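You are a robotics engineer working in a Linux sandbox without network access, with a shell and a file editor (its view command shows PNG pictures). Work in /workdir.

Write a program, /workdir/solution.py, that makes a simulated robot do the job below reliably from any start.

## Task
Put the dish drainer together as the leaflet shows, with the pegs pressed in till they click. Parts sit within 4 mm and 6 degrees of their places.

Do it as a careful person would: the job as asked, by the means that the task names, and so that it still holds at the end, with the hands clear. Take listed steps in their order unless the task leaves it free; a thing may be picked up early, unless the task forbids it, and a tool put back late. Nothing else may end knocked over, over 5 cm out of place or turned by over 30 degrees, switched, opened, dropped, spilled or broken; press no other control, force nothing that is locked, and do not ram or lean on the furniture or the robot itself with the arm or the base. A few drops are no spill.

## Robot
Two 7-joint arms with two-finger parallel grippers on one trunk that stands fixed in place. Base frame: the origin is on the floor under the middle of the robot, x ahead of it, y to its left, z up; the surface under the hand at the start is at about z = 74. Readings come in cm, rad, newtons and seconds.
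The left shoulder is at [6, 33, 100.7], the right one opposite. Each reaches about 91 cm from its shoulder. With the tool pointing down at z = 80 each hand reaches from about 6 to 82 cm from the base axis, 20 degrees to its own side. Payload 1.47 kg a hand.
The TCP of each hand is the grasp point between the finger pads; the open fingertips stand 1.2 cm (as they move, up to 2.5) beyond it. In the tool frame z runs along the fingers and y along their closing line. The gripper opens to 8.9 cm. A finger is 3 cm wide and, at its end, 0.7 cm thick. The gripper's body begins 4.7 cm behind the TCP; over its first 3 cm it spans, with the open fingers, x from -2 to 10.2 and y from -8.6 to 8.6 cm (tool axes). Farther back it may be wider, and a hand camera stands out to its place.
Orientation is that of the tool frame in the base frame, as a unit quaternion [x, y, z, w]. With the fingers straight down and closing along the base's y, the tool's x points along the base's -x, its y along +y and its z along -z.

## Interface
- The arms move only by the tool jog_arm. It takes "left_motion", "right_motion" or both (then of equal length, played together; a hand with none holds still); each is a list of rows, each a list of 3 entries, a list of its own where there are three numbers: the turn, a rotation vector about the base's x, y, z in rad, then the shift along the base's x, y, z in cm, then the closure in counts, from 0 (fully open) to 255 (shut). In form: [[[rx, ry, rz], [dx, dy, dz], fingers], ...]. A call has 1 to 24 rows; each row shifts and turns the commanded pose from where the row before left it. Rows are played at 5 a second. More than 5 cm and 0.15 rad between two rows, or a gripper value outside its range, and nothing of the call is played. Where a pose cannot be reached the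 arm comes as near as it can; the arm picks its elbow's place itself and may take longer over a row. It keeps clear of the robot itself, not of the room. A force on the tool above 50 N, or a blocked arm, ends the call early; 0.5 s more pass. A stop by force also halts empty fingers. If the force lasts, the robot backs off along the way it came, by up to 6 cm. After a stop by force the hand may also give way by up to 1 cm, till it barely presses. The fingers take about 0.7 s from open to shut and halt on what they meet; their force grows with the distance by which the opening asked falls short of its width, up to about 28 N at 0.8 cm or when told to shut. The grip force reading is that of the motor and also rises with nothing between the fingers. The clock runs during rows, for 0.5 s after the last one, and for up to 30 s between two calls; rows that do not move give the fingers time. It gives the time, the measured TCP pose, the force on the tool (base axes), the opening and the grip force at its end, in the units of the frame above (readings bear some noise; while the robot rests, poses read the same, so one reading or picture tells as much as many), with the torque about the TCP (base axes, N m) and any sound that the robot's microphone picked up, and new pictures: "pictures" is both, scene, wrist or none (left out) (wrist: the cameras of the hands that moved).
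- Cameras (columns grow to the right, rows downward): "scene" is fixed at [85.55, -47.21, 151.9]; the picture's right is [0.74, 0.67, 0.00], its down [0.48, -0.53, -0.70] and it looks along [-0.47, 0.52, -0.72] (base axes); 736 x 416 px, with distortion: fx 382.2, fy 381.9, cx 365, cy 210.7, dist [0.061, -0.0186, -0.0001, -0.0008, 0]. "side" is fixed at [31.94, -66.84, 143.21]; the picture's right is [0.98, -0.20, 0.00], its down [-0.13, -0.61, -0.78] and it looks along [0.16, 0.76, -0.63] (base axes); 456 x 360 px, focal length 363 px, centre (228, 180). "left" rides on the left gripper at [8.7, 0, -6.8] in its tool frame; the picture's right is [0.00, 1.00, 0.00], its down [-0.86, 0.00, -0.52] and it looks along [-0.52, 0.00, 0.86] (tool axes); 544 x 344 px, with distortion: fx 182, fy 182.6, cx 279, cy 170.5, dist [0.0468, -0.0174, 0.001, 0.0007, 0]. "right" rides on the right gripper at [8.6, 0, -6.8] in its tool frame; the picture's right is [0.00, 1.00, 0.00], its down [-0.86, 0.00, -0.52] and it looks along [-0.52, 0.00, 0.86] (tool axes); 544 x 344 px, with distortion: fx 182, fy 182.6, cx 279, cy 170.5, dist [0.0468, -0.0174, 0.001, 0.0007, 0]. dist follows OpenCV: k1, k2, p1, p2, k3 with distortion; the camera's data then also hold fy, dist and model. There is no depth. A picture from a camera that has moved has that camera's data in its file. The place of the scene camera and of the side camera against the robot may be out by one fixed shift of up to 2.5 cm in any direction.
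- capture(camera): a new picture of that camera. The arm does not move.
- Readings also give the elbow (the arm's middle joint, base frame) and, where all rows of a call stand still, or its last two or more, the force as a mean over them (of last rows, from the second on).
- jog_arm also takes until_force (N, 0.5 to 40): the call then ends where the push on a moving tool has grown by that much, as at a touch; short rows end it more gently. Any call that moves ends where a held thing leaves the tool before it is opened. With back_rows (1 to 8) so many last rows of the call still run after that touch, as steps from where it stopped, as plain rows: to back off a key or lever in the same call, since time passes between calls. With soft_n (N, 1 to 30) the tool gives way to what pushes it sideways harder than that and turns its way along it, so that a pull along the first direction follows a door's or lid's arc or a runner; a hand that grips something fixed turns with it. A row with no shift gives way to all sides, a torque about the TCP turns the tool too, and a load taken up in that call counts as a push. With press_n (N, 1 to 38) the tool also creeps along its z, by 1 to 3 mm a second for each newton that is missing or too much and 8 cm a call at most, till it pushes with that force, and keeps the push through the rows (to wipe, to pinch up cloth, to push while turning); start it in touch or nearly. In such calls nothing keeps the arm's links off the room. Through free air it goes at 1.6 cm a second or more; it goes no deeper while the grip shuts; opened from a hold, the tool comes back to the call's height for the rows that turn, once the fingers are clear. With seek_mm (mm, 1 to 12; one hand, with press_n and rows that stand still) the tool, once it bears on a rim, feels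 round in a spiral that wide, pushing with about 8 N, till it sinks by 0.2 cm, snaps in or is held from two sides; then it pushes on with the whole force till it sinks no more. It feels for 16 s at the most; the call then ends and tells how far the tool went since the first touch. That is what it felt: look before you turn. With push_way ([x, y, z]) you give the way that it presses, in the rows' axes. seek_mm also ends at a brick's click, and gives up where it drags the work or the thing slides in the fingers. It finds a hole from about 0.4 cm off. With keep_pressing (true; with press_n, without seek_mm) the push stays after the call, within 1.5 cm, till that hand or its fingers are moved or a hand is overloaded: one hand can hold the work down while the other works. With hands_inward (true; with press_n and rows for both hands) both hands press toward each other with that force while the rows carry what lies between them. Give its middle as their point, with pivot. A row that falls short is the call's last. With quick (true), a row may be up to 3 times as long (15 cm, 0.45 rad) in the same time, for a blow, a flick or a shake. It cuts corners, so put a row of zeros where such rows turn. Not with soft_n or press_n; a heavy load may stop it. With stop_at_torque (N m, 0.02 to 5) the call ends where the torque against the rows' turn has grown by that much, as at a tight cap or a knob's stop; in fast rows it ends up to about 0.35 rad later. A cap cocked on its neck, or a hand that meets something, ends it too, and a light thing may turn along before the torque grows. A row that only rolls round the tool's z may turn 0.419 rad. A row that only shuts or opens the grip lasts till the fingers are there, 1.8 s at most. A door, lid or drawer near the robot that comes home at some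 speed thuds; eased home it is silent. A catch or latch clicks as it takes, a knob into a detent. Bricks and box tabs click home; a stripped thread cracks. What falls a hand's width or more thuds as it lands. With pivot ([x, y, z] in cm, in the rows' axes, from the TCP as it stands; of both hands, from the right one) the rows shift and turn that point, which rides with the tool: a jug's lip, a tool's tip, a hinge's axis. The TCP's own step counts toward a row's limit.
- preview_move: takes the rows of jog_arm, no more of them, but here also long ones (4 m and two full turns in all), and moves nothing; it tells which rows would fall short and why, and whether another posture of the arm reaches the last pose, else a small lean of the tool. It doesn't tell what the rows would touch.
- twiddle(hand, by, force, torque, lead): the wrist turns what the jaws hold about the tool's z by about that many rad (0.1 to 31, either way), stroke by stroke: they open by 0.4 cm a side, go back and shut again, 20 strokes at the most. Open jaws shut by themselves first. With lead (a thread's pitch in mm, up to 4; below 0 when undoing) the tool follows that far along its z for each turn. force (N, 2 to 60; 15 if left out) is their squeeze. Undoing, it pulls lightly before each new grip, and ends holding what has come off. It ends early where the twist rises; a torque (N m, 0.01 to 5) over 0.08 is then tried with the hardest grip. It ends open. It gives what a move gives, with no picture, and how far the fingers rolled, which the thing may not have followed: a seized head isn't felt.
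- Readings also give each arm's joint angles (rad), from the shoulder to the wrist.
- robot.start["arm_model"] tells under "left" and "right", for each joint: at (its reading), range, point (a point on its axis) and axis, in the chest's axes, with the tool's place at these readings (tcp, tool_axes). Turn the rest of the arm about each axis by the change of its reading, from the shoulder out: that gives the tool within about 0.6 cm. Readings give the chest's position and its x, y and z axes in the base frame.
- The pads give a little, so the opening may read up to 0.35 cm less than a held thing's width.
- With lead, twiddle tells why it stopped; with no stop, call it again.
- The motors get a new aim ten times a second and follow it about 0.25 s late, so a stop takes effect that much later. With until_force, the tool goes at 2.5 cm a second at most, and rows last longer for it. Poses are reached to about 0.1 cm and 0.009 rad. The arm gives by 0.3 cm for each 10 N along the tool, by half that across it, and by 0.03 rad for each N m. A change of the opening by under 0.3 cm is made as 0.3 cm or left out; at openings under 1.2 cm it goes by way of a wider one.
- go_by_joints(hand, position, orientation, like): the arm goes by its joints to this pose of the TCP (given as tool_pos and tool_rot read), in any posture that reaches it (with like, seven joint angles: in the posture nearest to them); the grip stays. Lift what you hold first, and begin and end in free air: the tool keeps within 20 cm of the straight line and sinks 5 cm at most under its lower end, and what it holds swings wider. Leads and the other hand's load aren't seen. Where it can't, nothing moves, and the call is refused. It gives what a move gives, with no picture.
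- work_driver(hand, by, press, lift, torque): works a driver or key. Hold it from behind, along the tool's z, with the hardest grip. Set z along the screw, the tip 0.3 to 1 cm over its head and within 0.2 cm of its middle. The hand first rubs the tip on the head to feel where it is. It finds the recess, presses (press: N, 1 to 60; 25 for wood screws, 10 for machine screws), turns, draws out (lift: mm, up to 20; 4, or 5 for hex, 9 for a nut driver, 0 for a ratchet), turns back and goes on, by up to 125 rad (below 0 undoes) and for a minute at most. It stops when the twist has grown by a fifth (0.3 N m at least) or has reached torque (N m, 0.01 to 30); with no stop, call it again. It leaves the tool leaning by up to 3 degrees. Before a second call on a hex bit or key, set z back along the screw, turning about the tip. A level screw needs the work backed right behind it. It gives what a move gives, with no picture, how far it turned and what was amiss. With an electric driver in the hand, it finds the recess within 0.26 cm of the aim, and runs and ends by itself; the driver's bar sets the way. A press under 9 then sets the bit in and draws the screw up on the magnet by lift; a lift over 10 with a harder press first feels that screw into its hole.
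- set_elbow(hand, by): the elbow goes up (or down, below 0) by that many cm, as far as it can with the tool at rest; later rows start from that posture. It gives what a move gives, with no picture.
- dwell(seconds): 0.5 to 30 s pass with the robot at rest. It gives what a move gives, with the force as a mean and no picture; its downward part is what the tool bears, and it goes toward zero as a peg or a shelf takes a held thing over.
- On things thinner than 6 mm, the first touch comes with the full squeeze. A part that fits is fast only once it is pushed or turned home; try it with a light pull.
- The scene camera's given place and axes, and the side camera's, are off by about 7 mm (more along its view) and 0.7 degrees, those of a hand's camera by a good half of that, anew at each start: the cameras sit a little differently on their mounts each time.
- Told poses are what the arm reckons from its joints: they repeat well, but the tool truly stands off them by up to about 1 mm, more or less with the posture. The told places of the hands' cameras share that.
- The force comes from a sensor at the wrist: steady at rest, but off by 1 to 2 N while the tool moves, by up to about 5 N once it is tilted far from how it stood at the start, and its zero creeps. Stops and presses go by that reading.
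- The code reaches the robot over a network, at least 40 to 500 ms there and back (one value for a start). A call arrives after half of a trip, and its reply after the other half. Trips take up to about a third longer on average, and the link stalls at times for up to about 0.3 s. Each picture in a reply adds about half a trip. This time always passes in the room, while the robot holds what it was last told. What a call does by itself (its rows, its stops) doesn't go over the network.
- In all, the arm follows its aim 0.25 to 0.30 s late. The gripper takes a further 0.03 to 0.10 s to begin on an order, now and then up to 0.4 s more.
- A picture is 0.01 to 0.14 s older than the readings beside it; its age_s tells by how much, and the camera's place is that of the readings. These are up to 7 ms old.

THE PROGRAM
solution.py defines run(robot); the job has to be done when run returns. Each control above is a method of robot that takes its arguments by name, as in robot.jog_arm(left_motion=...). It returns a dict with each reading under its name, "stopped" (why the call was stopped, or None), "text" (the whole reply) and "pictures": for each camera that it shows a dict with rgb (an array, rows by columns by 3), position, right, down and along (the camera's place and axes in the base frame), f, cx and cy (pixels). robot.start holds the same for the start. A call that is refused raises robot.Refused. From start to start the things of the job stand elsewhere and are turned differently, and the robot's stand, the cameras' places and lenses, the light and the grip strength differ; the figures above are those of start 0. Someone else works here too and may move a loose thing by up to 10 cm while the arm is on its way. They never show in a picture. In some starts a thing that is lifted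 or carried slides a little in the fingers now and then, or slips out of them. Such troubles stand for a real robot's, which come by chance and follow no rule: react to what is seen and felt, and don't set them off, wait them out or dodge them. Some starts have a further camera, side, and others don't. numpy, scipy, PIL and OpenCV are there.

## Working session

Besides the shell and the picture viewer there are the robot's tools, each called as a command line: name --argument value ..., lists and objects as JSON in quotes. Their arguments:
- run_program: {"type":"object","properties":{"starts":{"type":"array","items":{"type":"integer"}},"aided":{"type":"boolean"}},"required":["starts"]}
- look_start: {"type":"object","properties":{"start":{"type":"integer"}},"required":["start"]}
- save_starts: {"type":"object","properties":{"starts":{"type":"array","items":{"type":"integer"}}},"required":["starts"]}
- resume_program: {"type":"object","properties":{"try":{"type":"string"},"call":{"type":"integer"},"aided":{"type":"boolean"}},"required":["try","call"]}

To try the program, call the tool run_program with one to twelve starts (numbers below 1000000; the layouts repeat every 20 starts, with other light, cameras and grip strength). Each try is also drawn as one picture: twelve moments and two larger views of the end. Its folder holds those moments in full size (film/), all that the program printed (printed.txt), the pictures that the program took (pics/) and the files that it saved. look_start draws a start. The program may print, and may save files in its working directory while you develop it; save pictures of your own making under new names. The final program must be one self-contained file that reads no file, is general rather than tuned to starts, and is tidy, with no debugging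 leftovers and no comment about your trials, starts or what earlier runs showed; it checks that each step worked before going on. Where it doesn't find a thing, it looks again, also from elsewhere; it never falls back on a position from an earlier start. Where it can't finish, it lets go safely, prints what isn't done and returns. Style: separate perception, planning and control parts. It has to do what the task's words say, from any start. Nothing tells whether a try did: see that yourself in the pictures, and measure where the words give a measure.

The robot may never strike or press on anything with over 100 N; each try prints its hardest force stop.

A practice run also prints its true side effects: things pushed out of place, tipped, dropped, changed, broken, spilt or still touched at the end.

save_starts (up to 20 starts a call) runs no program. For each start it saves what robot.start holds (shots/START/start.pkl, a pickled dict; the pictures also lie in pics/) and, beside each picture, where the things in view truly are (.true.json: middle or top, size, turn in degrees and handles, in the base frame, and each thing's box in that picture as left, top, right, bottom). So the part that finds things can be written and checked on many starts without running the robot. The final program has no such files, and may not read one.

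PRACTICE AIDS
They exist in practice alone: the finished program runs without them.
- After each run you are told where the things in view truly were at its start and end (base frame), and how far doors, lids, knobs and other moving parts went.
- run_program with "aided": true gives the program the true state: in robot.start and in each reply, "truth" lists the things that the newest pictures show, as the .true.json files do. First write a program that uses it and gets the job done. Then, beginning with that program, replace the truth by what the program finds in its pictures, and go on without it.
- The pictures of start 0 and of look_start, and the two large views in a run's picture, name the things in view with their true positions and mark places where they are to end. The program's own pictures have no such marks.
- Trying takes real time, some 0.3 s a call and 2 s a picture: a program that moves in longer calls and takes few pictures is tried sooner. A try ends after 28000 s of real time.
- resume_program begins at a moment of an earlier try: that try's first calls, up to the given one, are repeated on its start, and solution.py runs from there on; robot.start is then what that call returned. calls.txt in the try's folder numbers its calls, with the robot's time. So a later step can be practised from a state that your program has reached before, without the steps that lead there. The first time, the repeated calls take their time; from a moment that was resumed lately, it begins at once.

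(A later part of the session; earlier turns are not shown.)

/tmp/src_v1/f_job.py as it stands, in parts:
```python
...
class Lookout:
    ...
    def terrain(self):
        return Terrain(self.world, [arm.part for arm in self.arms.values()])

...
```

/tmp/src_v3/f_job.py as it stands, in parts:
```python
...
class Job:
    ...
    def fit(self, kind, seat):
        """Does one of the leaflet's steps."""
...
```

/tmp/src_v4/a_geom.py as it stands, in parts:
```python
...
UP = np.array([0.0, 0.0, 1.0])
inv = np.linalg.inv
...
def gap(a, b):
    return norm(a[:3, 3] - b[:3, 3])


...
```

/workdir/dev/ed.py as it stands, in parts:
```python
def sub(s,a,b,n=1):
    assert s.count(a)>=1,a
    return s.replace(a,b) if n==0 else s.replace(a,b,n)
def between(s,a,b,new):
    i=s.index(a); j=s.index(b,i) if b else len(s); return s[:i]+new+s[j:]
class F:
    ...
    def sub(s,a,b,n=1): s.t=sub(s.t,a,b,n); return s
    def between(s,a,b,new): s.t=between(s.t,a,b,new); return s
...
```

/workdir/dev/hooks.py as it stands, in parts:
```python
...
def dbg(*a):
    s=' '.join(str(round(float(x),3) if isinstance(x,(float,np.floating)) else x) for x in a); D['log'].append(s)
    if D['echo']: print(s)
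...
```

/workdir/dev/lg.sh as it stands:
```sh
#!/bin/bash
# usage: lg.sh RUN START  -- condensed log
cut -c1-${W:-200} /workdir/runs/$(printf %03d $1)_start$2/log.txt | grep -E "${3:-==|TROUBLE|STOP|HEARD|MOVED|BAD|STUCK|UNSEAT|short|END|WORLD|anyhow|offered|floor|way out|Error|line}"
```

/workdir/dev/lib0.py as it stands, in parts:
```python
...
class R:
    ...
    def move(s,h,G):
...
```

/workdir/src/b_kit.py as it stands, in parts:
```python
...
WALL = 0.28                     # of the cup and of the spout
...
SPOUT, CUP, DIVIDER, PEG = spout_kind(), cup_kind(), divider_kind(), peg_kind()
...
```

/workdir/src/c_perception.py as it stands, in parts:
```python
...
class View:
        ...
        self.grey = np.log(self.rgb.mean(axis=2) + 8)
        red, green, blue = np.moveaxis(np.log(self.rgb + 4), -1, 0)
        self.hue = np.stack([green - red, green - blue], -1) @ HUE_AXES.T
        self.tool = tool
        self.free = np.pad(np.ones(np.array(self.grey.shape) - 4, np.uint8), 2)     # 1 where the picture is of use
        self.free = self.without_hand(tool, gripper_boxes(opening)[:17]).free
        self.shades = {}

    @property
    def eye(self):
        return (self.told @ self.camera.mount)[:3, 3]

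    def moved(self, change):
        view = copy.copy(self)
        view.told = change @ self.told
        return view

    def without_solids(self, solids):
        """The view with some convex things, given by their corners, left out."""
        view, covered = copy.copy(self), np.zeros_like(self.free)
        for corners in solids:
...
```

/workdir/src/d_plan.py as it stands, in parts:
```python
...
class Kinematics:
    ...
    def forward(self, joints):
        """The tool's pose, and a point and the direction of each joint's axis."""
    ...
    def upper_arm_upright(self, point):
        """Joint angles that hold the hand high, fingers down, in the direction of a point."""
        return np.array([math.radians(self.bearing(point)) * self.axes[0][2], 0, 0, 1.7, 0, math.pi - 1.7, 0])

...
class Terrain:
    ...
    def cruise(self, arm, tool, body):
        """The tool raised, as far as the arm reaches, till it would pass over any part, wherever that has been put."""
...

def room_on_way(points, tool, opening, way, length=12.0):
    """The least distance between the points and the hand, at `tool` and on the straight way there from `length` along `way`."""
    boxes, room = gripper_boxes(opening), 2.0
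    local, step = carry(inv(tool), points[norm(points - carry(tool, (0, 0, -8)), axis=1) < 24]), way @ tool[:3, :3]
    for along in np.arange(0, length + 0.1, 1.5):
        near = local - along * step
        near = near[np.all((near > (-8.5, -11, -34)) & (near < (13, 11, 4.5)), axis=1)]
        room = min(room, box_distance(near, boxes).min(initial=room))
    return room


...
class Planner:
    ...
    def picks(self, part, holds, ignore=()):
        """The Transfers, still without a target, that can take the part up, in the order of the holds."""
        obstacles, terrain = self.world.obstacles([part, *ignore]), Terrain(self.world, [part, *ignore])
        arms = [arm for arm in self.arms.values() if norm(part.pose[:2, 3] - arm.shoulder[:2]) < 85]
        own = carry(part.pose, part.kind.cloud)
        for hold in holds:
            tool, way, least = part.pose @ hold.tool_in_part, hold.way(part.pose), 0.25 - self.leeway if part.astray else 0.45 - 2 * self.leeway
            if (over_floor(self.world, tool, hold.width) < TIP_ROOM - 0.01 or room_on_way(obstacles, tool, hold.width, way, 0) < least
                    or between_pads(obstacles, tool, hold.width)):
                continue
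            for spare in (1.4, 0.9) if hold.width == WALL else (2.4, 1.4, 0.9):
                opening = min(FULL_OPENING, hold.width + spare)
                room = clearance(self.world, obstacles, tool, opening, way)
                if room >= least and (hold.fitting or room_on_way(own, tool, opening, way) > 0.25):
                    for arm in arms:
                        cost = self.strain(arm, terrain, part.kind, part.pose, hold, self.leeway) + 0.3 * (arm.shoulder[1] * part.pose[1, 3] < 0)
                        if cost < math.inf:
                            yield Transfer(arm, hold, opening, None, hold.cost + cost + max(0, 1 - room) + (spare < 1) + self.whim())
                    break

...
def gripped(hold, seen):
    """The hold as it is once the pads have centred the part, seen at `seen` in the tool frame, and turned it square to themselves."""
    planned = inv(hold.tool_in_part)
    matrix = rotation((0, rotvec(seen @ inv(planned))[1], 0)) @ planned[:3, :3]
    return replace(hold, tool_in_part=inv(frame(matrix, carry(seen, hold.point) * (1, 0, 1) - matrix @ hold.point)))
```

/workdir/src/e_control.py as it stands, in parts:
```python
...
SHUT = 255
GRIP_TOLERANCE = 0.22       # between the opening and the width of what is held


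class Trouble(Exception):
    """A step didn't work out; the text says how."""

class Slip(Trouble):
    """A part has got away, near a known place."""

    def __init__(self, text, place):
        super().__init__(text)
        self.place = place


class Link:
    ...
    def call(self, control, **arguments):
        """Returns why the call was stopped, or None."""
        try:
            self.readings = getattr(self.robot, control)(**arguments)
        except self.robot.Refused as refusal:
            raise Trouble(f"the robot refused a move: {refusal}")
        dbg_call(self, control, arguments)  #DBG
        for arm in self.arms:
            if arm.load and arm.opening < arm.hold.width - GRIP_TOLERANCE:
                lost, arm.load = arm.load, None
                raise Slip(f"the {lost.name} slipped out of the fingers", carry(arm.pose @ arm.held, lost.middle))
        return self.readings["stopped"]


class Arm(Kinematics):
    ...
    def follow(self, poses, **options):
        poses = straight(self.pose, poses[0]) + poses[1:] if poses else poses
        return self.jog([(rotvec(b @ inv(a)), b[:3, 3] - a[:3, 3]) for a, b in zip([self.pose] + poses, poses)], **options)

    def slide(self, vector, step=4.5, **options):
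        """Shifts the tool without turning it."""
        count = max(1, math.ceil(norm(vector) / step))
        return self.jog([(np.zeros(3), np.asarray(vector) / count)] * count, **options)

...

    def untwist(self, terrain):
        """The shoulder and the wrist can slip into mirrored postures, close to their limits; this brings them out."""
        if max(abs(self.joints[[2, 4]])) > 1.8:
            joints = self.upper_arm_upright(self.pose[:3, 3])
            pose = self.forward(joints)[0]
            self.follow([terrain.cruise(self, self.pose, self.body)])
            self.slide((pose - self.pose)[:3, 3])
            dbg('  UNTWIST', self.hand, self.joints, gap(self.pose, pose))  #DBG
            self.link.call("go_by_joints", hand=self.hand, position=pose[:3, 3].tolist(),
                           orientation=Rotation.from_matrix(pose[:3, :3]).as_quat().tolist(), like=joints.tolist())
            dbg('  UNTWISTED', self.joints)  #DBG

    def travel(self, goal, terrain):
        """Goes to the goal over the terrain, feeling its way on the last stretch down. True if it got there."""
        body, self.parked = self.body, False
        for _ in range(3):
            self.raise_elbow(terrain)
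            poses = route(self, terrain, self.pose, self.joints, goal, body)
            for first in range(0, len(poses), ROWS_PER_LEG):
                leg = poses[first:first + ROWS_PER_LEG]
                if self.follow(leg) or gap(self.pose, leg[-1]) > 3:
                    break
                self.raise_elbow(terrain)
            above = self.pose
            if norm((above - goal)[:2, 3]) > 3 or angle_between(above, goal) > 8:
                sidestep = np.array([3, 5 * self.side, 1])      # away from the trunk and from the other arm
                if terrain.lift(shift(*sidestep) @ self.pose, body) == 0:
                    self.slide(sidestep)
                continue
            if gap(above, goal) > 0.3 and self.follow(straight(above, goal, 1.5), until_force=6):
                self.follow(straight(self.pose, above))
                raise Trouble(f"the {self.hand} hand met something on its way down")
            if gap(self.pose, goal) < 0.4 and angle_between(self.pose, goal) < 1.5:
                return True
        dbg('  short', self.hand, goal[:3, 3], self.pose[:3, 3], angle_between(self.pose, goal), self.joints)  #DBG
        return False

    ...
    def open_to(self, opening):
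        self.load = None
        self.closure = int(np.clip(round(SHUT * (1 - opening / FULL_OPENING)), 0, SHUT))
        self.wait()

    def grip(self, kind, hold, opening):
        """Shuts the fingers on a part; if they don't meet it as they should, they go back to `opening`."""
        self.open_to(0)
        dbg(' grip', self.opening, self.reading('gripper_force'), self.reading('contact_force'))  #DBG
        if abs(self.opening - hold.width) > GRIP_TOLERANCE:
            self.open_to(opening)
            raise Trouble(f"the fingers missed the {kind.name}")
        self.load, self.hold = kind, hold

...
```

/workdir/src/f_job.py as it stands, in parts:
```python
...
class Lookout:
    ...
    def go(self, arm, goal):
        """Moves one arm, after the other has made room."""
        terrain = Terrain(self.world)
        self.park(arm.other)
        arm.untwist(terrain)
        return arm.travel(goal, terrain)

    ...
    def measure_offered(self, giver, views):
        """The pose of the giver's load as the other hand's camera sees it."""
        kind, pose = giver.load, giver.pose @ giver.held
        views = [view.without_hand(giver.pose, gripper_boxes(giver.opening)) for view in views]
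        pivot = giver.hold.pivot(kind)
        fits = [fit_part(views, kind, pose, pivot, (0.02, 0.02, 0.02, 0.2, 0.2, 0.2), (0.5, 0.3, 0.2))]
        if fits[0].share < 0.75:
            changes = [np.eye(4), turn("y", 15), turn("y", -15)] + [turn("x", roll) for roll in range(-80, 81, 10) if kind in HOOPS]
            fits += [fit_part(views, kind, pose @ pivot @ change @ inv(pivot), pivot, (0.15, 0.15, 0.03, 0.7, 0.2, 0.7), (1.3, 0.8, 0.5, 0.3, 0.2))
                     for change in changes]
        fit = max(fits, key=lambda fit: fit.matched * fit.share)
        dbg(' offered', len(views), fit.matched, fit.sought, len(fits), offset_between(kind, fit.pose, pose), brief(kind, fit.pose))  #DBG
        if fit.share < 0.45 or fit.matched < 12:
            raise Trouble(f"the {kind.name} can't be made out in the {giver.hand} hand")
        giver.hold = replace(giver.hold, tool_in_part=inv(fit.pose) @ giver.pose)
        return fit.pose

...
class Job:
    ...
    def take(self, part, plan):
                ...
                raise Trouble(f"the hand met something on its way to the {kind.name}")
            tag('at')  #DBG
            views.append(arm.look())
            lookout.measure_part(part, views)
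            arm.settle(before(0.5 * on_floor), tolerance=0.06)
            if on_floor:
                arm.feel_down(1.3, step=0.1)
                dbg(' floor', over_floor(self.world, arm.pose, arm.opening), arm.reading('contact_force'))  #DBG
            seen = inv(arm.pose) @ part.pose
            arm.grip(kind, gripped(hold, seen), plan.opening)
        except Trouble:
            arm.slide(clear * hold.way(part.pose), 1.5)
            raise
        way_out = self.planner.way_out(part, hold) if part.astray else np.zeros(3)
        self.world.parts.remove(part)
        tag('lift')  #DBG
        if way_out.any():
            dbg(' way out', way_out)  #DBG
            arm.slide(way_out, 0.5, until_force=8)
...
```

```bash
cd /workdir; PYTHONPATH=dev python3 - <<'E'
from ed import F
with F('d_') as f:
    f.sub('''    @property
    def release(self):
        """The opening that lets go."""
        return self.width + 1.2
''','''    @property
    def release(self):
        """The opening that lets go."""
        return self.width + 1.2
''')
    f.sub("for spare in (1.4, 0.9) if hold.width == WALL else (2.4, 1.4, 0.9):",
          "for spare in (1.3, 0.9) if hold.width == WALL or by_the_edges(part, hold) else (2.4, 1.4, 0.9):")
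    f.sub('''def room_on_way(points''','''def by_the_edges(part, hold):
    """True if the divider lies flat, and the hold gives just its thin edges to the very ends of the pads."""
    return part.kind is DIVIDER and hold.width > 1 and abs(part.pose[2, 1]) > 0.9


def room_on_way(points''')
with F('e_') as f:
    f.sub('''    def grip(self, kind, hold, opening):
        """Shuts the fingers on a part; if they don't meet it as they should, they go back to `opening`."""
        self.open_to(0)
''','''    def grip(self, kind, hold, opening, lightly=False):
        """Shuts the fingers on a part; if they don't meet it as they should, they go back to `opening`."""
        self.open_to(hold.width - LIGHT_SQUEEZE if lightly else 0)
''')
    f.sub('''GRIP_TOLERANCE = 0.22       # between the opening and the width of what is held
''','''GRIP_TOLERANCE = 0.22       # between the opening and the width of what is held
LIGHT_SQUEEZE = 0.33
''')
    f.sub('''class Slip(Trouble):''','''class Refusal(Trouble):
    """The robot wouldn't make a move."""


class Slip(Trouble):''')
    f.sub('raise Trouble(f"the robot refused a move: {refusal}")','raise Refusal(f"the robot refused a move: {refusal}")')
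    f.between("    def untwist(self, terrain):","    def travel(",'''    def untwist(self, terrain):
        """The shoulder and the wrist can slip into mirrored postures, close to their limits; this brings them out."""
        shoulder, wrist = abs(self.joints[2]) > 1.8, self.joints[5] < -0.5
        if not shoulder and not wrist:
            return
        joints = self.upper_arm_upright(self.pose[:3, 3])
        pose = self.forward(joints)[0]
        if wrist:
            self.follow([terrain.cruise(self, self.pose, self.body)])
            self.slide((pose - self.pose)[:3, 3])
        else:
            self.travel(pose, terrain)
        dbg('  UNTWIST', self.hand, self.joints, gap(self.pose, pose))  #DBG
        with contextlib.suppress(Refusal):
            self.link.call("go_by_joints", hand=self.hand, position=pose[:3, 3].tolist(),
                           orientation=Rotation.from_matrix(pose[:3, :3]).as_quat().tolist(), like=joints.tolist())
        dbg('  UNTWISTED', self.joints)  #DBG

''')
with F('f_') as f:
    f.sub('''            seen = inv(arm.pose) @ part.pose
            arm.grip(kind, gripped(hold, seen), plan.opening)
''','''            lightly = on_floor and by_the_edges(part, hold)     # a hard squeeze would ride up over them
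            if lightly:
                arm.slide(-0.3 * UP)
            arm.grip(kind, gripped(hold, inv(arm.pose) @ part.pose), plan.opening, lightly)
''')
    f.sub('''        if fit.share < 0.45 or fit.matched < 12:
            raise Trouble(f"the {kind.name} can't be made out''','''        if fit.share < 0.45 or fit.matched * fit.share < 6:
            raise Trouble(f"the {kind.name} can't be made out''')
E
cat src/a_geom.py | head -30; cat dev/cover.py; cat dev/q2.py; cd dev; W=200 ./lg.sh 27 47 'UNTW|FLIP|TROUBLE'; W=200 ./lg.sh 27 20 'UNTW|FLIP'
```

```text
"""Assembles the dish drainer in the leaflet's order: spout, tall hoops, low hoops, cup, divider, pegs.

Sections: geometry, the kit and the gripper (models), perception, planning, control, the job.
Lengths are in cm. A pose is a 4 x 4 matrix in the robot's base frame.
"""
import copy
import functools
import itertools
import math
from dataclasses import dataclass, field, replace

import cv2
import numpy as np
from scipy import ndimage
from scipy.spatial import cKDTree
from scipy.spatial.transform import Rotation


# ======================================================================================== geometry

UP = np.array([0.0, 0.0, 1.0])
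inv = np.linalg.inv
norm = np.linalg.norm


def rotation(vector):
    return cv2.Rodrigues(np.asarray(vector, float))[0]


def rotvec(matrix):
from gen import *
import collections
ATT={SPOUT:dict(side=turn('x',90),top=turn('x',180),back=turn('y',-90)),CUP:dict(wide=turn('x',90),narrow=turn('y',90),top=turn('x',180)),DIVIDER:dict(flat=turn('x',90)),PEG:dict(flat=turn('x',91.8)),TALL_HOOP:dict(flat=turn('x',90)),LOW_HOOP:dict(flat=turn('x',90))}
def case(seed,kind,att):
    r=np.random.default_rng(seed); w=layout(seed); idx=[i for i,(k,_) in enumerate(STEPS) if k is kind]; n=r.choice(idx)
    for k,seat in STEPS[:n]:
        p=w.loose(k)[0]; p.seat=seat; p.in_holder=False
    w.move_base(w.base); p=w.loose(kind)[0]; home=p.centre; w.parts.remove(p)
    for _ in range(2000):
        t=r.uniform(0,1)**1.5; c=home*(1-t)+w.base[:3,3]*t+r.normal(size=3)*5
        pose=upright(*c[:2],0,r.uniform(0,360))@ATT[kind][att]@shift(*-kind.middle); pts=carry(pose,kind.cloud); fl=w.floor(pts)
        if fl.max()-fl.min()>.1 or c[0]<30: continue
        pose=raised(pose,(fl-pts[:,2]).max()); pts=carry(pose,kind.cloud); ob=w.obstacles()
        inside=np.all(abs(carry(inv(pose),ob)-kind.middle)<np.array(kind.size)/2,axis=1).any() and kind not in HOOPS
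        if distances(pts,ob).min()>.3 and not inside: break
    part=Part(kind,pose); w.parts.append(part); P=planner(w); out=[]; t0=time.time()
    for _ in range(30):
        if not any(q.astray for q in w.parts): return 'ok',out,time.time()-t0
        k,seat=w.open_steps()[0]; m=P.next_move(k,seat)
        if m is None: break
        q,g=m
        if g.target is None:
            q.seat=seat; q.in_holder=False; w.move_base(w.base)
            if q is part: out.append(f"w{g.hold.width}/l{180-tilt_of(pose@g.hold.tool_in_part):.0f}/c{g.cost:.0f}")
        else: out.append('-'+q.kind.name[:3]); q.pose=g.target; q.seat=None; q.in_holder=any(gap(g.target,s)<.1 for s in P.slots(q.kind))
    where='base' if np.all(abs(carry(inv(w.base),part.centre)[:2])<BASE_HALF) else 'board' if w.floor(part.centre[None])[0]>74.1 else 'table'
    return 'FAIL',out+[where,part.centre.round(),'pick' if next(P.any_picks(part),None) else 'nopick'],time.time()-t0
if __name__=='__main__':
  for kind in ATT:
    for att in ATT[kind]:
        if len(sys.argv)>2 and not any(a in kind.name+att for a in sys.argv[2:]): continue
        res=[(s,*case(s,kind,att)) for s in range(200,200+int(sys.argv[1]))]
        print(kind.name,att,sum(r[1]=='ok' for r in res),'/',len(res),f"{max(r[3] for r in res):.0f}s",' '.join(''.join(r[2]) for r in res if r[1]=='ok'),flush=True)
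        for r in res:
            if r[1]!='ok': print('    ',r[0],*r[2],flush=True)
from off import *
import time
st=pickle.load(open('/workdir/shots/1/start.pkl','rb'))
def planner(w):
    a={h:Kinematics(st,h) for h in('left','right')}; a['left'].other=a['right']; a['right'].other=a['left']; return Planner(w,a)
def play(w):
    P=planner(w)
    for _ in range(24):
        if not w.open_steps(): break
        t=time.time(); kind,seat=w.open_steps()[0]; m=P.next_move(kind,seat)
        if m is None: print('NONE',kind.name,time.time()-t); break
        part,g=m; print(kind.name,'->',part.kind.name,'seated' if part.seat is not None else '',part.centre,'l' if g.arm.side>0 else 'r',g.hold.width,g.hold.fitting,round(180-tilt_of(part.pose@g.hold.tool_in_part)),None if g.target is None else g.target[:3,3],round(g.cost,1),round(time.time()-t,1))
        if g.target is None: part.seat=seat; part.in_holder=False; w.move_base(w.base)
        else: part.pose=g.target; part.seat=None; part.in_holder=any(gap(g.target,s)<.1 for s in P.slots(part.kind))
if __name__=='__main__':
    sh=load('15.0'); s=[s for s in sh if s['call']>1153 and s['tag'].startswith('10peg_')][0]; play(world_of(s))
    sh=load('15.1'); ss=[s for s in sh if s['tag']=='7cup_Rclose'][12:18]; w=world_of([s for s in sh if s['tag']=='7cup_pre'][1]); cup=w.loose(CUP)[0]
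    for k in range(0,60,6):
        vs=[view2(s) for s in [s for s in sh if s['tag']=='7cup_Rclose'][k:k+6]]; w2=world_of(vs[0].s)
        if k in (12,18): f=find_anyhow(vs,w2,CUP,cup.centre,10); print(tilt_of(f.pose),[mouth_contrast(vs,p,w2.obstacles()) for p in (f.pose,upended(CUP,f.pose))])
    cup.pose=upended(CUP,cup.pose); play(w)
TROUBLE 0spo_pre the spout isn't where it was call 162
TROUBLE 0spo_hover the spout slipped out of the fingers call 258
TROUBLE 1tal_hover the tall hoop slipped out of the fingers call 338
  FLIP True 426 near jog_arm left [40.08, 9.77, 97.51] [0.96, -0.805, 0.042, 2.803, -0.97, 1.518, 1.768] [1.054, -0.628, -0.471, 2.812, -1.948, 0.442, 1.906]
  FLIP False 440 out jog_arm left [45.54, 6.14, 108.62] [1.054, -0.63, -0.475, 2.812, -1.951, 0.44, 1.908] [1.096, -0.552, -0.449, 2.524, -1.429, 0.431, 1.403]
  UNTWIST left [ 1.1  -0.55 -0.45  2.52 -1.43  0.43  1.4 ] 0.03
  UNTWISTED [ 0.72 -0.01 -0.12  1.71 -0.    1.44  0.  ]
TROUBLE 2tal_hover the tall hoop slipped out of the fingers call 453
TROUBLE 2tal_give the tall hoop has shifted in the right hand call 520
TROUBLE 2tal_Rgive the tall hoop has shifted in the right hand call 538
  FLIP True 549 give jog_arm left [40.84, 7.33, 89.23] [0.115, -0.565, -0.079, 2.969, 1.646, 0.948, -1.412] [0.253, -0.112, 0.072, 2.81, 2.222, 1.002, -1.909]
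  UNTWIST left [ 0.36 -0.49  0.14  2.57  1.86  0.63 -1.18] 0.047
  FLIP False 567 hover go_by_joints left [43.61, 3.49, 108.58] [0.356, -0.492, 0.145, 2.569, 1.857, 0.632, -1.175] [0.564, -0.003, 0.101, 1.705, 0.002, 1.435, -0.005]
  UNTWISTED [ 0.56 -0.    0.1   1.71  0.    1.44 -0.01]
  FLIP True 630 near jog_arm right [36.94, -0.22, 92.9] [0.771, -0.576, 0.283, 2.665, -0.728, 1.447, 1.728] [0.693, -0.264, 0.23, 2.655, -1.916, 0.469, 2.33]
  FLIP False 670 out jog_arm right [29.91, -28.48, 101.11] [0.693, -0.264, 0.229, 2.655, -1.918, 0.468, 2.33] [0.658, -0.621, 0.188, 2.597, -0.606, 1.611, 1.58]
  FLIP True 694 near jog_arm right [40.69, -7.58, 92.84] [0.141, -0.791, -0.166, 2.985, 1.279, 0.845, -1.737] [0.379, -0.347, 0.155, 2.738, 1.972, 0.513, -2.278]
  FLIP False 719 out jog_arm right [33.95, -25.44, 98.96] [0.377, -0.349, 0.154, 2.74, 1.972, 0.513, -2.278] [-0.12, -0.995, -0.218, 2.967, 0.853, 1.065, -1.332]
TROUBLE 5low_hover the low hoop slipped out of the fingers call 736
TROUBLE 7cup_hover the cup slipped out of the fingers call 902
TROUBLE 7cup_take the fingers missed the cup call 973
TROUBLE 8div_hover the divider slipped out of the fingers call 1071
TROUBLE 8div_at the fingers missed the divider call 1120
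TROUBLE 8div_at the fingers missed the divider call 1243
TROUBLE 8div_at the fingers missed the divider call 1357
TROUBLE 8div_at the fingers missed the divider call 1475
TROUBLE 8div_lift the divider slipped out of the fingers call 1603
TROUBLE 8div_lift the divider slipped out of the fingers call 1663
TROUBLE 9peg_hover the peg slipped out of the fingers call 1778
  FLIP True 1867 near jog_arm right [45.28, 8.12, 93.79] [0.827, -0.36, 0.206, 2.513, -0.867, 1.414, 1.847] [0.703, 0.094, 0.183, 2.262, -1.88, 0.483, 2.206]
  FLIP False 1882 out jog_arm right [39.08, 1.73, 108.6] [0.702, 0.093, 0.182, 2.262, -1.883, 0.478, 2.208] [0.761, -0.471, 0.122, 2.498, -1.152, 0.442, 1.456]
  UNTWIST right [ 0.76 -0.47  0.12  2.5  -1.15  0.44  1.46] 0.157
  UNTWISTED [ 0.8   0.    0.01  1.7  -0.    1.44  0.  ]
TROUBLE 10peg_hover the peg slipped out of the fingers call 1893
TROUBLE 10peg_give the peg can't be made out in the right hand call 1954
TROUBLE 10peg_Rgive the peg can't be made out in the right hand call 1966
TROUBLE 10peg_RRgive the peg can't be made out in the right hand call 1982
  FLIP True 1005 give jog_arm right [41.19, -13.17, 105.5] [-0.34, 0.237, 0.188, 2.103, 1.306, 1.726, 1.965] [-0.291, -0.461, 0.281, 2.95, 2.157, 1.553, 1.855]
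  FLIP False 1008 give jog_arm right [45.15, -14.84, 102.45] [-0.319, -0.209, 0.278, 2.936, 2.11, 1.632, 1.632] [-0.389, -0.005, 0.201, 2.541, 1.618, 1.658, 1.796]
  FLIP True 1011 give jog_arm right [46.96, -5.98, 102.67] [-0.387, -0.009, 0.202, 2.557, 1.627, 1.641, 1.791] [-0.237, 0.014, 0.337, 2.496, 1.85, 1.464, 1.806]
  UNTWIST right [-0.2  -0.22  0.34  2.55  1.9   1.45  1.98] 0.12
  FLIP False 1026 over jog_arm right [36.6, -22.82, 109.61] [-0.197, -0.222, 0.344, 2.553, 1.901, 1.447, 1.984] [-0.48, -0.576, 0.051, 2.491, 1.042, 1.686, 1.257]
```

```bash
cd /workdir; sed -i 's/^import copy$/import contextlib\nimport copy/' src/a_geom.py; cat dev/exp3.py; ./build.sh; cd dev; export OMP_NUM_THREADS=1; nohup python3 cover.py 24 > /tmp/cover.txt 2>&1 &
cd /workdir/dev; W=160 ./lg.sh 27 47 | grep -n 'DROP div' -A14; sed -n '1068,1074p' ../runs/027_start47/calls.txt | cut -c1-150
```

```text
# deliberate drops during the carry, to exercise the recovery
DROP=dict(left=None,rng=None)
PLAN={'spout':1,'tall hoop':2,'low hoop':1,'cup':1,'divider':1,'peg':2}
_jog=Arm.jog
def jog(self,steps,**options):
    if DROP['left'] is None:
        DROP['left']=dict(PLAN); DROP['rng']=np.random.default_rng(int(self.link.robot.start['pictures']['left']['rgb'].sum())); DROP['done']=set()
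    n=len(D['world'].seated()) if 'world' in D else 0
    if self.load and D['tag']=='hover' and len(steps)>=5 and not options and DROP['left'][self.load.name]>0 and n not in DROP['done']:
        DROP['left'][self.load.name]-=1; DROP['done'].add(n)
        k=int(DROP['rng'].integers(1,min(len(steps),22)-1)); op=int(255*(1-min(8.9,self.hold.width+3)/8.9))
        rows=[[np.asarray(a,float).tolist(),np.asarray(b,float).tolist(),255 if i<k else op] for i,(a,b) in enumerate(steps[:k+2])]
        self.link.call('jog_arm',**{f'{self.hand}_motion':rows})
        dbg('== DROP',self.load.name,k,len(steps),self.pose[:3,3]); D['drop']=self.load.name
        self.link.call('jog_arm',**{f'{self.hand}_motion':[[[0,0,0],[0,0,0],op]]*4})
        self.link.call('jog_arm',**{f'{self.hand}_motion':[[[0,0,0],[0,0,0],255]]})
    return _jog(self,steps,**options)
Arm.jog=jog
2671 solution.py
97:== DROP divider 7 12 [ 39.37 -15.22  99.17]
98-TROUBLE 8div_hover the divider slipped out of the fingers call 1071
99- anyhow divider [(452, 465), (454, 465), (451, 465), (454, 465), (314, 463), (450, 465)] T d=[ 0.01 -0.1   0.1 ] yaw=-0.5 tilt=90/91.2
100- anyhow divider [(446, 483), (461, 483)] T d=[ 0.01 -0.09  0.09] yaw=-0.5 tilt=90/90.3
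101-== 8div_ right cost 1.7 lean 0 w 4.76 at [0.  0.  4.4] fitting False aside False t 2009.8 call 1096
102- floor 0.034 [0.6 0.3 0.9]
103-TROUBLE 8div_at the fingers missed the divider call 1120
104-WORLD t 2193.4 11 base T d=[-0.04  0.11] yaw=0.1
105- anyhow divider [(474, 482), (474, 482), (474, 482), (474, 482), (474, 482)] T d=[-0.01 -0.05  0.05] yaw=0.1 tilt=90/90.8
106- anyhow divider [(471, 497), (471, 497)] T d=[-0.03 -0.1   0.06] yaw=0.0 tilt=90/90.1
107-== 8div_ right cost 2.5 lean 1 w 4.76 at [0.  0.  4.4] fitting False aside False t 2245.6 call 1215
108- floor 0.023 [-0.1  0.5  1.7]
109-TROUBLE 8div_at the fingers missed the divider call 1243
110-WORLD t 2428.0 11 base T d=[0.  0.1] yaw=-0.0
111- anyhow divider [(471, 475), (471, 475), (472, 475), (472, 475), (471, 475), (472, 476)] T d=[ 0.11 -0.06  0.06] yaw=0.0 tilt=90/90.6
1068 1960.1 s capture
1069 1963.6 s jog_arm
1070 1965.2 s jog_arm
1071 1966.7 s jog_arm
1072 1970.0 s jog_arm
1073 1971.4 s jog_arm
1074 1971.8 s capture
```

resume_program --try "027_start47" --call 1071 --aided true

```text
start 47: the program ran to its end; ended at 3530 s after 862 calls; force stops 0; side effects: none; picture: runs/029_start47/film.png
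truly, at the start (base frame, cm): drainer base middle [47.1, 9.9, 75.6], turned 162.0 degrees; tall hoop middle [53.9, 51.5, 79.8], turned -103.0 degrees; tall hoop middle [50.4, 36.9, 79.8], turned -103.0 degrees; tall hoop middle [37.3, 47.7, 79.8], turned -103.0 degrees; tall hoop middle [35.6, 40.4, 79.8], turned -103.0 degrees; low hoop middle [52.1, 44.2, 78.1], turned -103.0 degrees; low hoop middle [39.1, 55.0, 78.1], turned -103.0 degrees; cutlery cup middle [56.1, -32.6, 79.6], turned 89.0 degrees; cup divider middle [37.5, -29.2, 80.5], turned -83.0 degrees; drain spout middle [39.0, -9.2, 75.1], turned -2.0 degrees; glass peg middle [56.8, -13.4, 80.8], turned 97.0 degrees; glass peg middle [57.6, -19.8, 80.8], turned 97.0 degrees; glass peg middle [58.3, -26.3, 80.8], turned 97.0 degrees; hoop board middle [44.7, 45.9, 75.6], turned -103.0 degrees; cutlery cup board middle [46.8, -22.6, 75.7], turned -83.0 degrees
truly, at the end (base frame, cm): drainer base middle [47.1, 9.9, 75.6], turned 162.0 degrees; tall hoop middle [48.8, 6.3, 79.8], turned -18.0 degrees; tall hoop middle [52.2, 5.1, 79.8], turned -18.0 degrees; tall hoop middle [55.9, 3.9, 79.8], turned 162.0 degrees; tall hoop middle [59.0, 2.9, 79.8], turned 162.0 degrees; low hoop middle [45.3, 7.4, 78.1], turned -18.0 degrees; low hoop middle [41.9, 8.5, 78.1], turned 162.0 degrees; cutlery cup middle [35.3, 9.4, 79.6], turned 162.0 degrees; cup divider middle [35.4, 9.3, 80.9], turned -18.0 degrees; drain spout middle [31.9, 20.8, 75.9], turned 162.0 degrees; glass peg middle [60.4, 13.4, 81.0], turned 132.0 degrees; glass peg middle [52.3, 16.1, 81.0], turned -170.0 degrees; glass peg middle [44.2, 18.7, 81.0], turned 41.0 degrees; hoop board middle [44.5, 45.8, 75.6], turned -104.0 degrees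; pepperoni pizza slice middle [51.5, -55.0, 76.0], turned -87.0 degrees
Looking again, as the tall hoop wasn't found.
Looking again, as the divider wasn't found.
Searching, as the divider slipped out of the fingers.
Searching, as the divider slipped out of the fingers.
All parts are fitted.
```

```bash
cd /workdir/dev; W=170 ./lg.sh 29 47 | grep -v 'offered\|straighten' | grep -A60 -m1 'anyhow divider' | cut -c1-190; cat /tmp/cover.txt
```

```text
 anyhow divider [(162, 301), (161, 321), (160, 316), (143, 301), (155, 334), (144, 300)] T d=[-8.87  0.   40.08] yaw=-36.1 tilt=90/91.5 BAD
 anyhow divider [(214, 421), (195, 426), (183, 423), (196, 429), (222, 435), (199, 415)] T d=[ 8.17 -0.76 35.91] yaw=-37.1 tilt=90/89.8 BAD
TROUBLE close the tall hoop wasn't found call 183
WORLD t 2425.8 5 base T d=[-0.05  0.13] yaw=0.1
 anyhow tall hoop [(113, 221), (123, 227), (105, 219), (95, 200), (124, 267), (83, 173)] T d=[ 0.39 -1.57 -1.03] yaw=0.8 tilt=0/53.6 BAD
 anyhow tall hoop [(133, 247), (123, 263), (131, 255), (157, 171), (144, 272), (110, 254)] T d=[ 0.08 -0.07 -0.02] yaw=0.2 tilt=3/2.9
 anyhow tall hoop [(192, 219), (94, 159), (141, 265), (74, 158), (120, 284), (105, 198)] T d=[ 0.05 -0.03  0.02] yaw=0.1 tilt=0/0.5
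 anyhow tall hoop [(171, 191), (108, 244), (100, 251), (116, 268), (116, 274), (98, 245)] T d=[ 0.08  0.01 -0.09] yaw=0.2 tilt=0/0.3
 anyhow tall hoop [(70, 110), (70, 230), (59, 167), (69, 133), (66, 160), (64, 146)] T d=[ 0.65 -1.76  0.38] yaw=3.7 tilt=0/24.2 BAD
 anyhow tall hoop [(122, 144), (156, 172), (99, 183), (99, 167), (98, 180), (99, 185)] T d=[-0.07  0.03 -0.04] yaw=0.6 tilt=0/0.2
 anyhow tall hoop [(84, 131), (8, 21), (31, 171), (27, 50), (20, 55), (17, 56)] T d=[-11.54  -4.07   0.3 ] yaw=-89.6 tilt=0/90.2 BAD
 anyhow tall hoop [(3, 5), (67, 103), (49, 214), (56, 149), (83, 231), (83, 215)] T d=[10.36 -5.47 -0.76] yaw=-89.2 tilt=0/91.7 BAD
 anyhow low hoop [(111, 121), (99, 106), (97, 106), (19, 42), (85, 158), (92, 166)] T d=[0.   0.08 0.05] yaw=0.3 tilt=0/1.3
 anyhow low hoop [(96, 104), (97, 104), (96, 102), (87, 90), (65, 133), (76, 138)] T d=[ 0.06 -0.07  0.  ] yaw=-0.5 tilt=0/1.0
 anyhow low hoop [(112, 121), (111, 118), (13, 23), (7, 19), (79, 136), (79, 139)] T d=[-0.    0.1   0.04] yaw=0.2 tilt=0/2.0
 anyhow low hoop [(82, 88), (82, 88), (72, 149), (53, 103), (74, 95), (55, 123)] T d=[ 0.04 -0.02 -0.05] yaw=0.4 tilt=0/0.6
 anyhow divider [(150, 298), (143, 301), (169, 299), (156, 318), (94, 266), (73, 290)] T d=[-7.76  1.48 39.79] yaw=-37.8 tilt=90/88.3 BAD
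 anyhow divider [(242, 441), (204, 396), (230, 420), (187, 409), (199, 416), (204, 433)] T d=[-9.15  1.41 35.45] yaw=-35.2 tilt=90/91.5 BAD
 anyhow tall hoop [(77, 133), (98, 172), (79, 141), (87, 185), (79, 162), (100, 168)] T d=[ 0.42 -0.82 -1.01] yaw=-0.2 tilt=3/28.4 BAD
 anyhow tall hoop [(139, 172), (96, 166), (84, 136), (98, 168), (76, 162), (67, 131)] T d=[-0.07  0.09 -0.09] yaw=0.0 tilt=0/0.5
 anyhow divider [(131, 303), (118, 285), (92, 253), (110, 371), (101, 261), (99, 377)] T d=[41.32  7.68  1.68] yaw=88.0 tilt=90/91.1 BAD
TROUBLE Rclose the divider wasn't found call 385
WORLD t 2798.5 11 base T d=[-0.04  0.12] yaw=0.2
 anyhow divider [(140, 299), (152, 307), (164, 296), (103, 303), (146, 322), (181, 337)] T d=[ 8.8  -1.53 39.92] yaw=-35.9 tilt=90/91.3 BAD
 anyhow divider [(197, 422), (204, 377), (182, 411), (207, 419), (219, 425), (208, 412)] T d=[-8.61  1.18 40.29] yaw=-36.2 tilt=90/90.8 BAD
 anyhow divider [(131, 303), (119, 313), (95, 370), (104, 375), (135, 316), (120, 364)] T d=[-41.78  -5.14   2.26] yaw=88.9 tilt=90/87.9 BAD
 anyhow divider [(410, 414), (409, 413), (411, 415), (407, 412), (307, 427), (410, 414)] T d=[ 0.05 -0.01  0.06] yaw=-0.3 tilt=90/91.1
 anyhow divider [(473, 492), (473, 492), (472, 492)] T d=[ 0.02 -0.08  0.1 ] yaw=-0.3 tilt=90/90.2
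== 8div_ right cost 2.1 lean 1 w 4.76 at [0.  0.  4.4] fitting False aside False t 2920.2 call 518
 floor 0.035 [0.2 0.6 2. ]
  STOP 546 lift stopped in row 4 (right hand): the held thing left the tool; the commanded pose is now the measured one 8.88 4.37 [23.94, 52.03, 108.01] [36.39, -21.73, 7
TROUBLE 8div_lift the divider slipped out of the fingers call 546
 anyhow divider [(473, 479), (473, 479), (474, 479), (474, 479), (473, 479)] T d=[ 0.08 -0.02  0.03] yaw=0.2 tilt=90/90.9
 anyhow divider [(451, 483), (458, 483)] T d=[ 0.07 -0.05  0.06] yaw=0.1 tilt=90/90.3
== 8div_ right cost 2.0 lean 0 w 4.76 at [0.  0.  4.4] fitting False aside False t 3017.1 call 571
 floor -0.007 [-0.1  0.5  1.9]
  STOP 595 lift stopped in row 4 (right hand): the held thing left the tool; the commanded pose is now the measured one 8.88 4.39 [23.94, 52.02, 108.01] [36.11, -21.96, 7
TROUBLE 8div_lift the divider slipped out of the fingers call 595
 anyhow divider [(473, 481), (474, 481), (473, 481), (474, 481), (472, 481)] T d=[-0.04  0.02  0.04] yaw=-0.3 tilt=90/90.8
 anyhow divider [(467, 485), (467, 486), (468, 484)] T d=[-0.03  0.07  0.05] yaw=-0.4 tilt=90/90.2
== 8div_ right cost 2.1 lean 1 w 4.76 at [0.  0.  4.4] fitting False aside False t 3110.5 call 620
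 floor 0.025 [-0.2  0.6  1.8]
== hand over to left cost 0.0 fitting True w 0.3 at [ 0.   0.  10.3] leans 45 45 call 645
== 9peg_ right cost 0.2 lean 10 w 1.25 at [0.  0.  9.7] fitting True aside False t 3252.1 call 695
  HEARD snap call 721 near
== 10peg_ right cost 0.1 lean 0 w 1.25 at [0.  0.  9.7] fitting True aside False t 3314.3 call 725
  HEARD snap call 764 near
== 11peg_ right cost 0.0 lean 0 w 1.25 at [0.  0.  9.7] fitting True aside False t 3382.6 call 768
  HEARD snap call 840 near
END t 3530.1 calls 862 pics 285
spout side 23 / 24 137s w2.05/l15/c6 w5.4/l0/c3 -cupw5.4/l15/c3 w2.05/l0/c6 w5.4/l15/c2 w5.4/l15/c7 w5.4/l0/c2 -cupw5.4/l0/c2 w2.05/l0/c6 w5.4/l15/c2 w5.4/l15/c2 w5.4/l15/c3 -cupw5.4/l15/c3 w5.4/l15/c3 w5.4/l30/c4 w5.4/l15/c2 w2.05/l15/c6 w2.05/l0/c6 w2.05/l0/c6 w5.4/l0/c3 -cupw5.4/l15/c5 w5.4/l0/c3 w5.4/l15/c2
     212 board [ 60. -38.  77.] nopick
spout top 23 / 24 221s w5.4/l0/c4 -cupw3.4/l0/c7 w5.4/l45/c8 w3.4/l15/c4 w3.4/l0/c6 w5.4/l0/c2 w5.4/l15/c2 w3.4/l0/c7 w3.4/l15/c4 w5.4/l0/c3 w3.4/l0/c7 w3.4/l15/c4 w5.4/l15/c4 w5.4/l15/c3 w3.4/l15/c4 -cupw5.4/l15/c3 w5.4/l0/c3 w5.4/l0/c2 w5.4/l0/c4 w3.4/l0/c7 -cupw5.4/l0/c4 w3.4/l0/c6 w3.4/l15/c4
     201 table [ 52. -19.  75.] pick
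```

```bash
cd /workdir; sed -n 28,120p src/a_geom.py; sed -n 1,160p src/c_perception.py
```

```text
    return cv2.Rodrigues(np.asarray(vector, float))[0]


def rotvec(matrix):
    return Rotation.from_matrix(matrix[:3, :3]).as_rotvec()


def frame(matrix=np.eye(3), origin=(0, 0, 0)):
    pose = np.eye(4)
    pose[:3, :3], pose[:3, 3] = matrix, origin
    return pose


def shift(x=0.0, y=0.0, z=0.0):
    return frame(origin=(x, y, z))


def turn(axis, degrees):
    return frame(rotation(np.eye(3)["xyz".index(axis)] * math.radians(degrees)))


def upright(x, y, z, yaw):
    return shift(x, y, z) @ turn("z", yaw)


def nudge(six):
    """The small pose change given by a rotation vector and a shift."""
    return frame(rotation(six[:3]), six[3:])


def carry(pose, points):
    return np.asarray(points, float) @ pose[:3, :3].T + pose[:3, 3]


def raised(pose, height):
    return shift(z=height) @ pose


def yaw_of(pose):
    return math.degrees(math.atan2(pose[1, 0], pose[0, 0]))


def tilt_of(pose):
    return math.degrees(math.acos(np.clip(pose[2, 2], -1, 1)))


def angle_between(a, b):
    return math.degrees(norm(rotvec(a @ inv(b))))


def gap(a, b):
    return norm(a[:3, 3] - b[:3, 3])


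def unit(vectors):
    return vectors / np.maximum(norm(vectors, axis=-1, keepdims=True), 1e-9)


def grid(*axes):
    return np.array(list(itertools.product(*axes)), float)


def span(low, high, step):
    return np.linspace(low, high, max(2, math.ceil(abs(high - low) / step) + 1))


def box_skin(xs, ys, zs, step=0.5, lid=True):
    """Points on the four sides of a box, and on its top if it has a lid."""
    points = grid(span(*xs, step), span(*ys, step), span(*zs, step))
    return points[np.isin(points[:, 0], xs) | np.isin(points[:, 1], ys) | lid & (points[:, 2] == zs[1])]


def ring(radius, z, count=16):
    a = np.arange(count) * 2 * math.pi / count
    return np.c_[radius * np.cos(a), radius * np.sin(a), np.full(count, z)]


def box_distance(points, boxes):
    """Distance of each point from the nearest of some axis-aligned boxes (rows of low and high corner)."""
    outside = np.maximum(boxes[None, :, 0] - points[:, None], points[:, None] - boxes[None, :, 1])
    return norm(np.maximum(outside, 0), axis=2).min(axis=1)


def distances(points, cloud):
    """Distance of each point from the nearest point of a cloud."""
    return cKDTree(cloud).query(points)[0]

# ====================================================================================== perception

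WORK_AREA = ((28.0, -55.0), (78.0, 62.0))   # where the base and the boards are sought

# A hue is (greenness, warmth), made from ln green/red and ln green/blue. Sun and shade change the warmth alone.
HUE_AXES = np.array([[0.8, 0.6], [-0.6, 0.8]], np.float32)


def ramp(values, low, high):
    return np.clip((values - low) / (high - low), 0, 1)


def over_grain(values):
    return values - 2 * np.median(values)


@dataclass
class Camera:
    """What has been learnt about a hand's camera."""
    mount: np.ndarray = field(default_factory=lambda: np.eye(4))    # its true pose in the frame of its told pose
    table: np.ndarray = field(default_factory=lambda: np.zeros(3))  # hue and brightness of the table in its pictures
    calibrated: bool = False


class View:
    """A picture from a hand's camera, with the pose that it was taken from."""

    def __init__(self, picture, tool, opening, camera):
        axes = np.c_[picture["right"], picture["down"], picture["along"]]
        self.told = frame(Rotation.from_matrix(axes).as_matrix(), picture["position"])
        self.camera = camera
        self.focal = np.array([picture["f"], picture.get("fy", picture["f"])])
        self.centre = np.array([picture["cx"], picture["cy"]])
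        self.distortion = picture.get("dist", (0, 0, 0, 0, 0))
        self.rgb = cv2.GaussianBlur(picture["rgb"].astype(np.float32), (0, 0), 0.6)
        self.light = cv2.GaussianBlur(130 * (picture["rgb"] / np.float32(130)) ** 2.2, (0, 0), 0.6)
        self.grey = np.log(self.rgb.mean(axis=2) + 8)
        red, green, blue = np.moveaxis(np.log(self.rgb + 4), -1, 0)
        self.hue = np.stack([green - red, green - blue], -1) @ HUE_AXES.T
        self.tool = tool
        self.free = np.pad(np.ones(np.array(self.grey.shape) - 4, np.uint8), 2)     # 1 where the picture is of use
        self.free = self.without_hand(tool, gripper_boxes(opening)[:17]).free
        self.shades = {}

    @property
    def eye(self):
        return (self.told @ self.camera.mount)[:3, 3]

    def moved(self, change):
        view = copy.copy(self)
        view.told = change @ self.told
        return view

    def without_solids(self, solids):
        """The view with some convex things, given by their corners, left out."""
        view, covered = copy.copy(self), np.zeros_like(self.free)
        for corners in solids:
            if carry(inv(self.told), corners)[:, 2].max() > 0:
                cv2.fillConvexPoly(covered, cv2.convexHull(np.clip(self.project(corners), -3000, 3000).astype(np.int32)), 1)
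        view.free = self.free * (1 - cv2.dilate(covered, np.ones((5, 5), np.uint8)))
        return view

    def without_hand(self, tool, boxes):
        return self.without_solids([carry(tool, grid(*box.T)) for box in boxes])

    def without(self, points):
        """The view with the things at these points left out."""
        view = copy.copy(self)
        view.free = self.free.copy()
        for (u, v), scale in zip(np.clip(self.project(points), -3000, 3000), self.scale(points)):
            cv2.circle(view.free, (round(u), round(v)), math.ceil(min(0.33 * scale, 12)), 0, -1)
        return view

    def shade(self, name):
        key = (name, *self.camera.table)
        if key not in self.shades:
            self.shades[key] = self.likeness(name)
        return self.shades[key]

    def likeness(self, name):
        """How much each pixel looks like the named stuff, from 0 to 1."""
        greener, warmer = np.moveaxis(self.hue - self.camera.table[:2], -1, 0)
        smooth, lighter = cv2.GaussianBlur(greener, (0, 0), 1.0), self.grey - self.camera.table[2]
        neutral = ramp(abs(smooth + 0.11), 0.08, 0.05) * ramp(abs(warmer), 0.33, 0.23)
        return {"green": lambda: ramp(1.1 * greener - 0.2 * warmer, 0.09, 0.29) * ramp(0.6 * greener + 0.8 * warmer, 0.12, 0.32),
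                "wood": lambda: ramp(warmer, 0.18, 0.3) * ramp(greener, 0.18, 0.06) * ramp(lighter, -0.7, -0.4),
                "table": lambda: ramp(abs(smooth), 0.07, 0.04) * ramp(abs(warmer), 0.33, 0.23) * ramp(lighter, -0.9, -0.6),
                "base": lambda: neutral * ramp(lighter, -0.8, -0.6),
                "paper": lambda: neutral * ramp(lighter, -0.1, 0.25),
                "metal": lambda: ramp(smooth, -0.03, -0.07) * ramp(warmer, 0.26, 0.12),
                "chrome": lambda: ramp(over_grain(self.whiter(7)), 0, 0.2) ** 0.6 * ramp(warmer, 0.34, 0.2),
                "cream": lambda: ramp(self.whiter(61), 0.2, 0.4) * ramp(warmer, 0.34, 0.2)}[name]().astype(np.float32)

    def whiter(self, width):
        """By how much things narrower than `width` pixels are whiter than what surrounds them."""
        return cv2.morphologyEx(np.log(self.rgb.min(axis=2) + 15), cv2.MORPH_TOPHAT, cv2.getStructuringElement(cv2.MORPH_ELLIPSE, (width, width)))

    def scale(self, points):
        """Pixels to the cm at the points."""
        return self.focal[0] / np.maximum(carry(inv(self.told @ self.camera.mount), points)[:, 2], 1.0)

    def project(self, points, mount=None):
        local = carry(inv(self.told @ (self.camera.mount if mount is None else mount)), points)
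        x, y = np.moveaxis(local[..., :2] / np.maximum(local[..., 2:], 0.3), -1, 0)
        k1, k2, p1, p2, k3 = self.distortion
        r = np.minimum(x * x + y * y, 3.6)
        gain = 1 + r * (k1 + r * (k2 + r * k3))
        bent = np.stack([x * gain + 2 * p1 * x * y + p2 * (r + 2 * x * x), y * gain + p1 * (r + 2 * y * y) + 2 * p2 * x * y], -1)
        return bent * self.focal + self.centre

    @staticmethod
    def sample(image, pixels):
        if image.ndim == 3:
            return np.stack([View.sample(layer, pixels) for layer in np.moveaxis(image, -1, 0)], -1)
        return ndimage.map_coordinates(image, np.moveaxis(pixels, -1, 0)[::-1], order=1, mode="nearest", output=np.float32)

    def shows(self, points, cloud=None, margin=0.5):
        """Which points lie in the picture, hidden neither by the hand nor by a cloud of surface points."""
        seen = self.sample(self.free, self.project(points)) > 0.99
        if cloud is not None and len(cloud) and seen.any():
            rays, others = points[seen] - self.eye, cloud - self.eye
            lengths = norm(rays, axis=1)[:, None]
            along = (rays / lengths) @ others.T
            across = (others ** 2).sum(axis=1) - along ** 2
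            seen[seen] = ~((across < margin ** 2) & (along > 0) & (along < lengths - 0.3)).any(axis=1)
        return seen


def peaks(rows):
    """Where each row of values has its maximum, between the samples; nan for a maximum at an end."""
    k = rows.argmax(axis=1)
    inner = np.clip(k, 1, rows.shape[1] - 2)
    before, at, after = (rows[np.arange(len(rows)), inner + d] for d in (-1, 0, 1))
    return np.where(k == inner, k + 0.5 * (before - after) / np.minimum(before - 2 * at + after, -1e-9), np.nan)


def square_to(vectors):
    return unit(vectors[:, ::-1] * (1, -1))


# ------------------------------------------------------------------------ fitting a model to pictures

@dataclass
class Marks:
    """Points of a model that were looked for in one view. Each is to lie on a line of the picture."""
    view: View
    points: np.ndarray          # in the model's frame
    pixels: np.ndarray          # a pixel on the line; nan where none was found
    normals: np.ndarray         # across the line
    noise: float                # in pixels

    def __post_init__(self):
        found = np.isfinite(self.pixels[:, 0])
        self.sought = len(found)
        self.points, self.pixels, self.normals = self.points[found], self.pixels[found], self.normals[found]

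    def errors(self, pose, mount=None):
        return ((self.view.project(carry(pose, self.points), mount) - self.pixels) * self.normals).sum(axis=1)

    def matched(self, pose):
```

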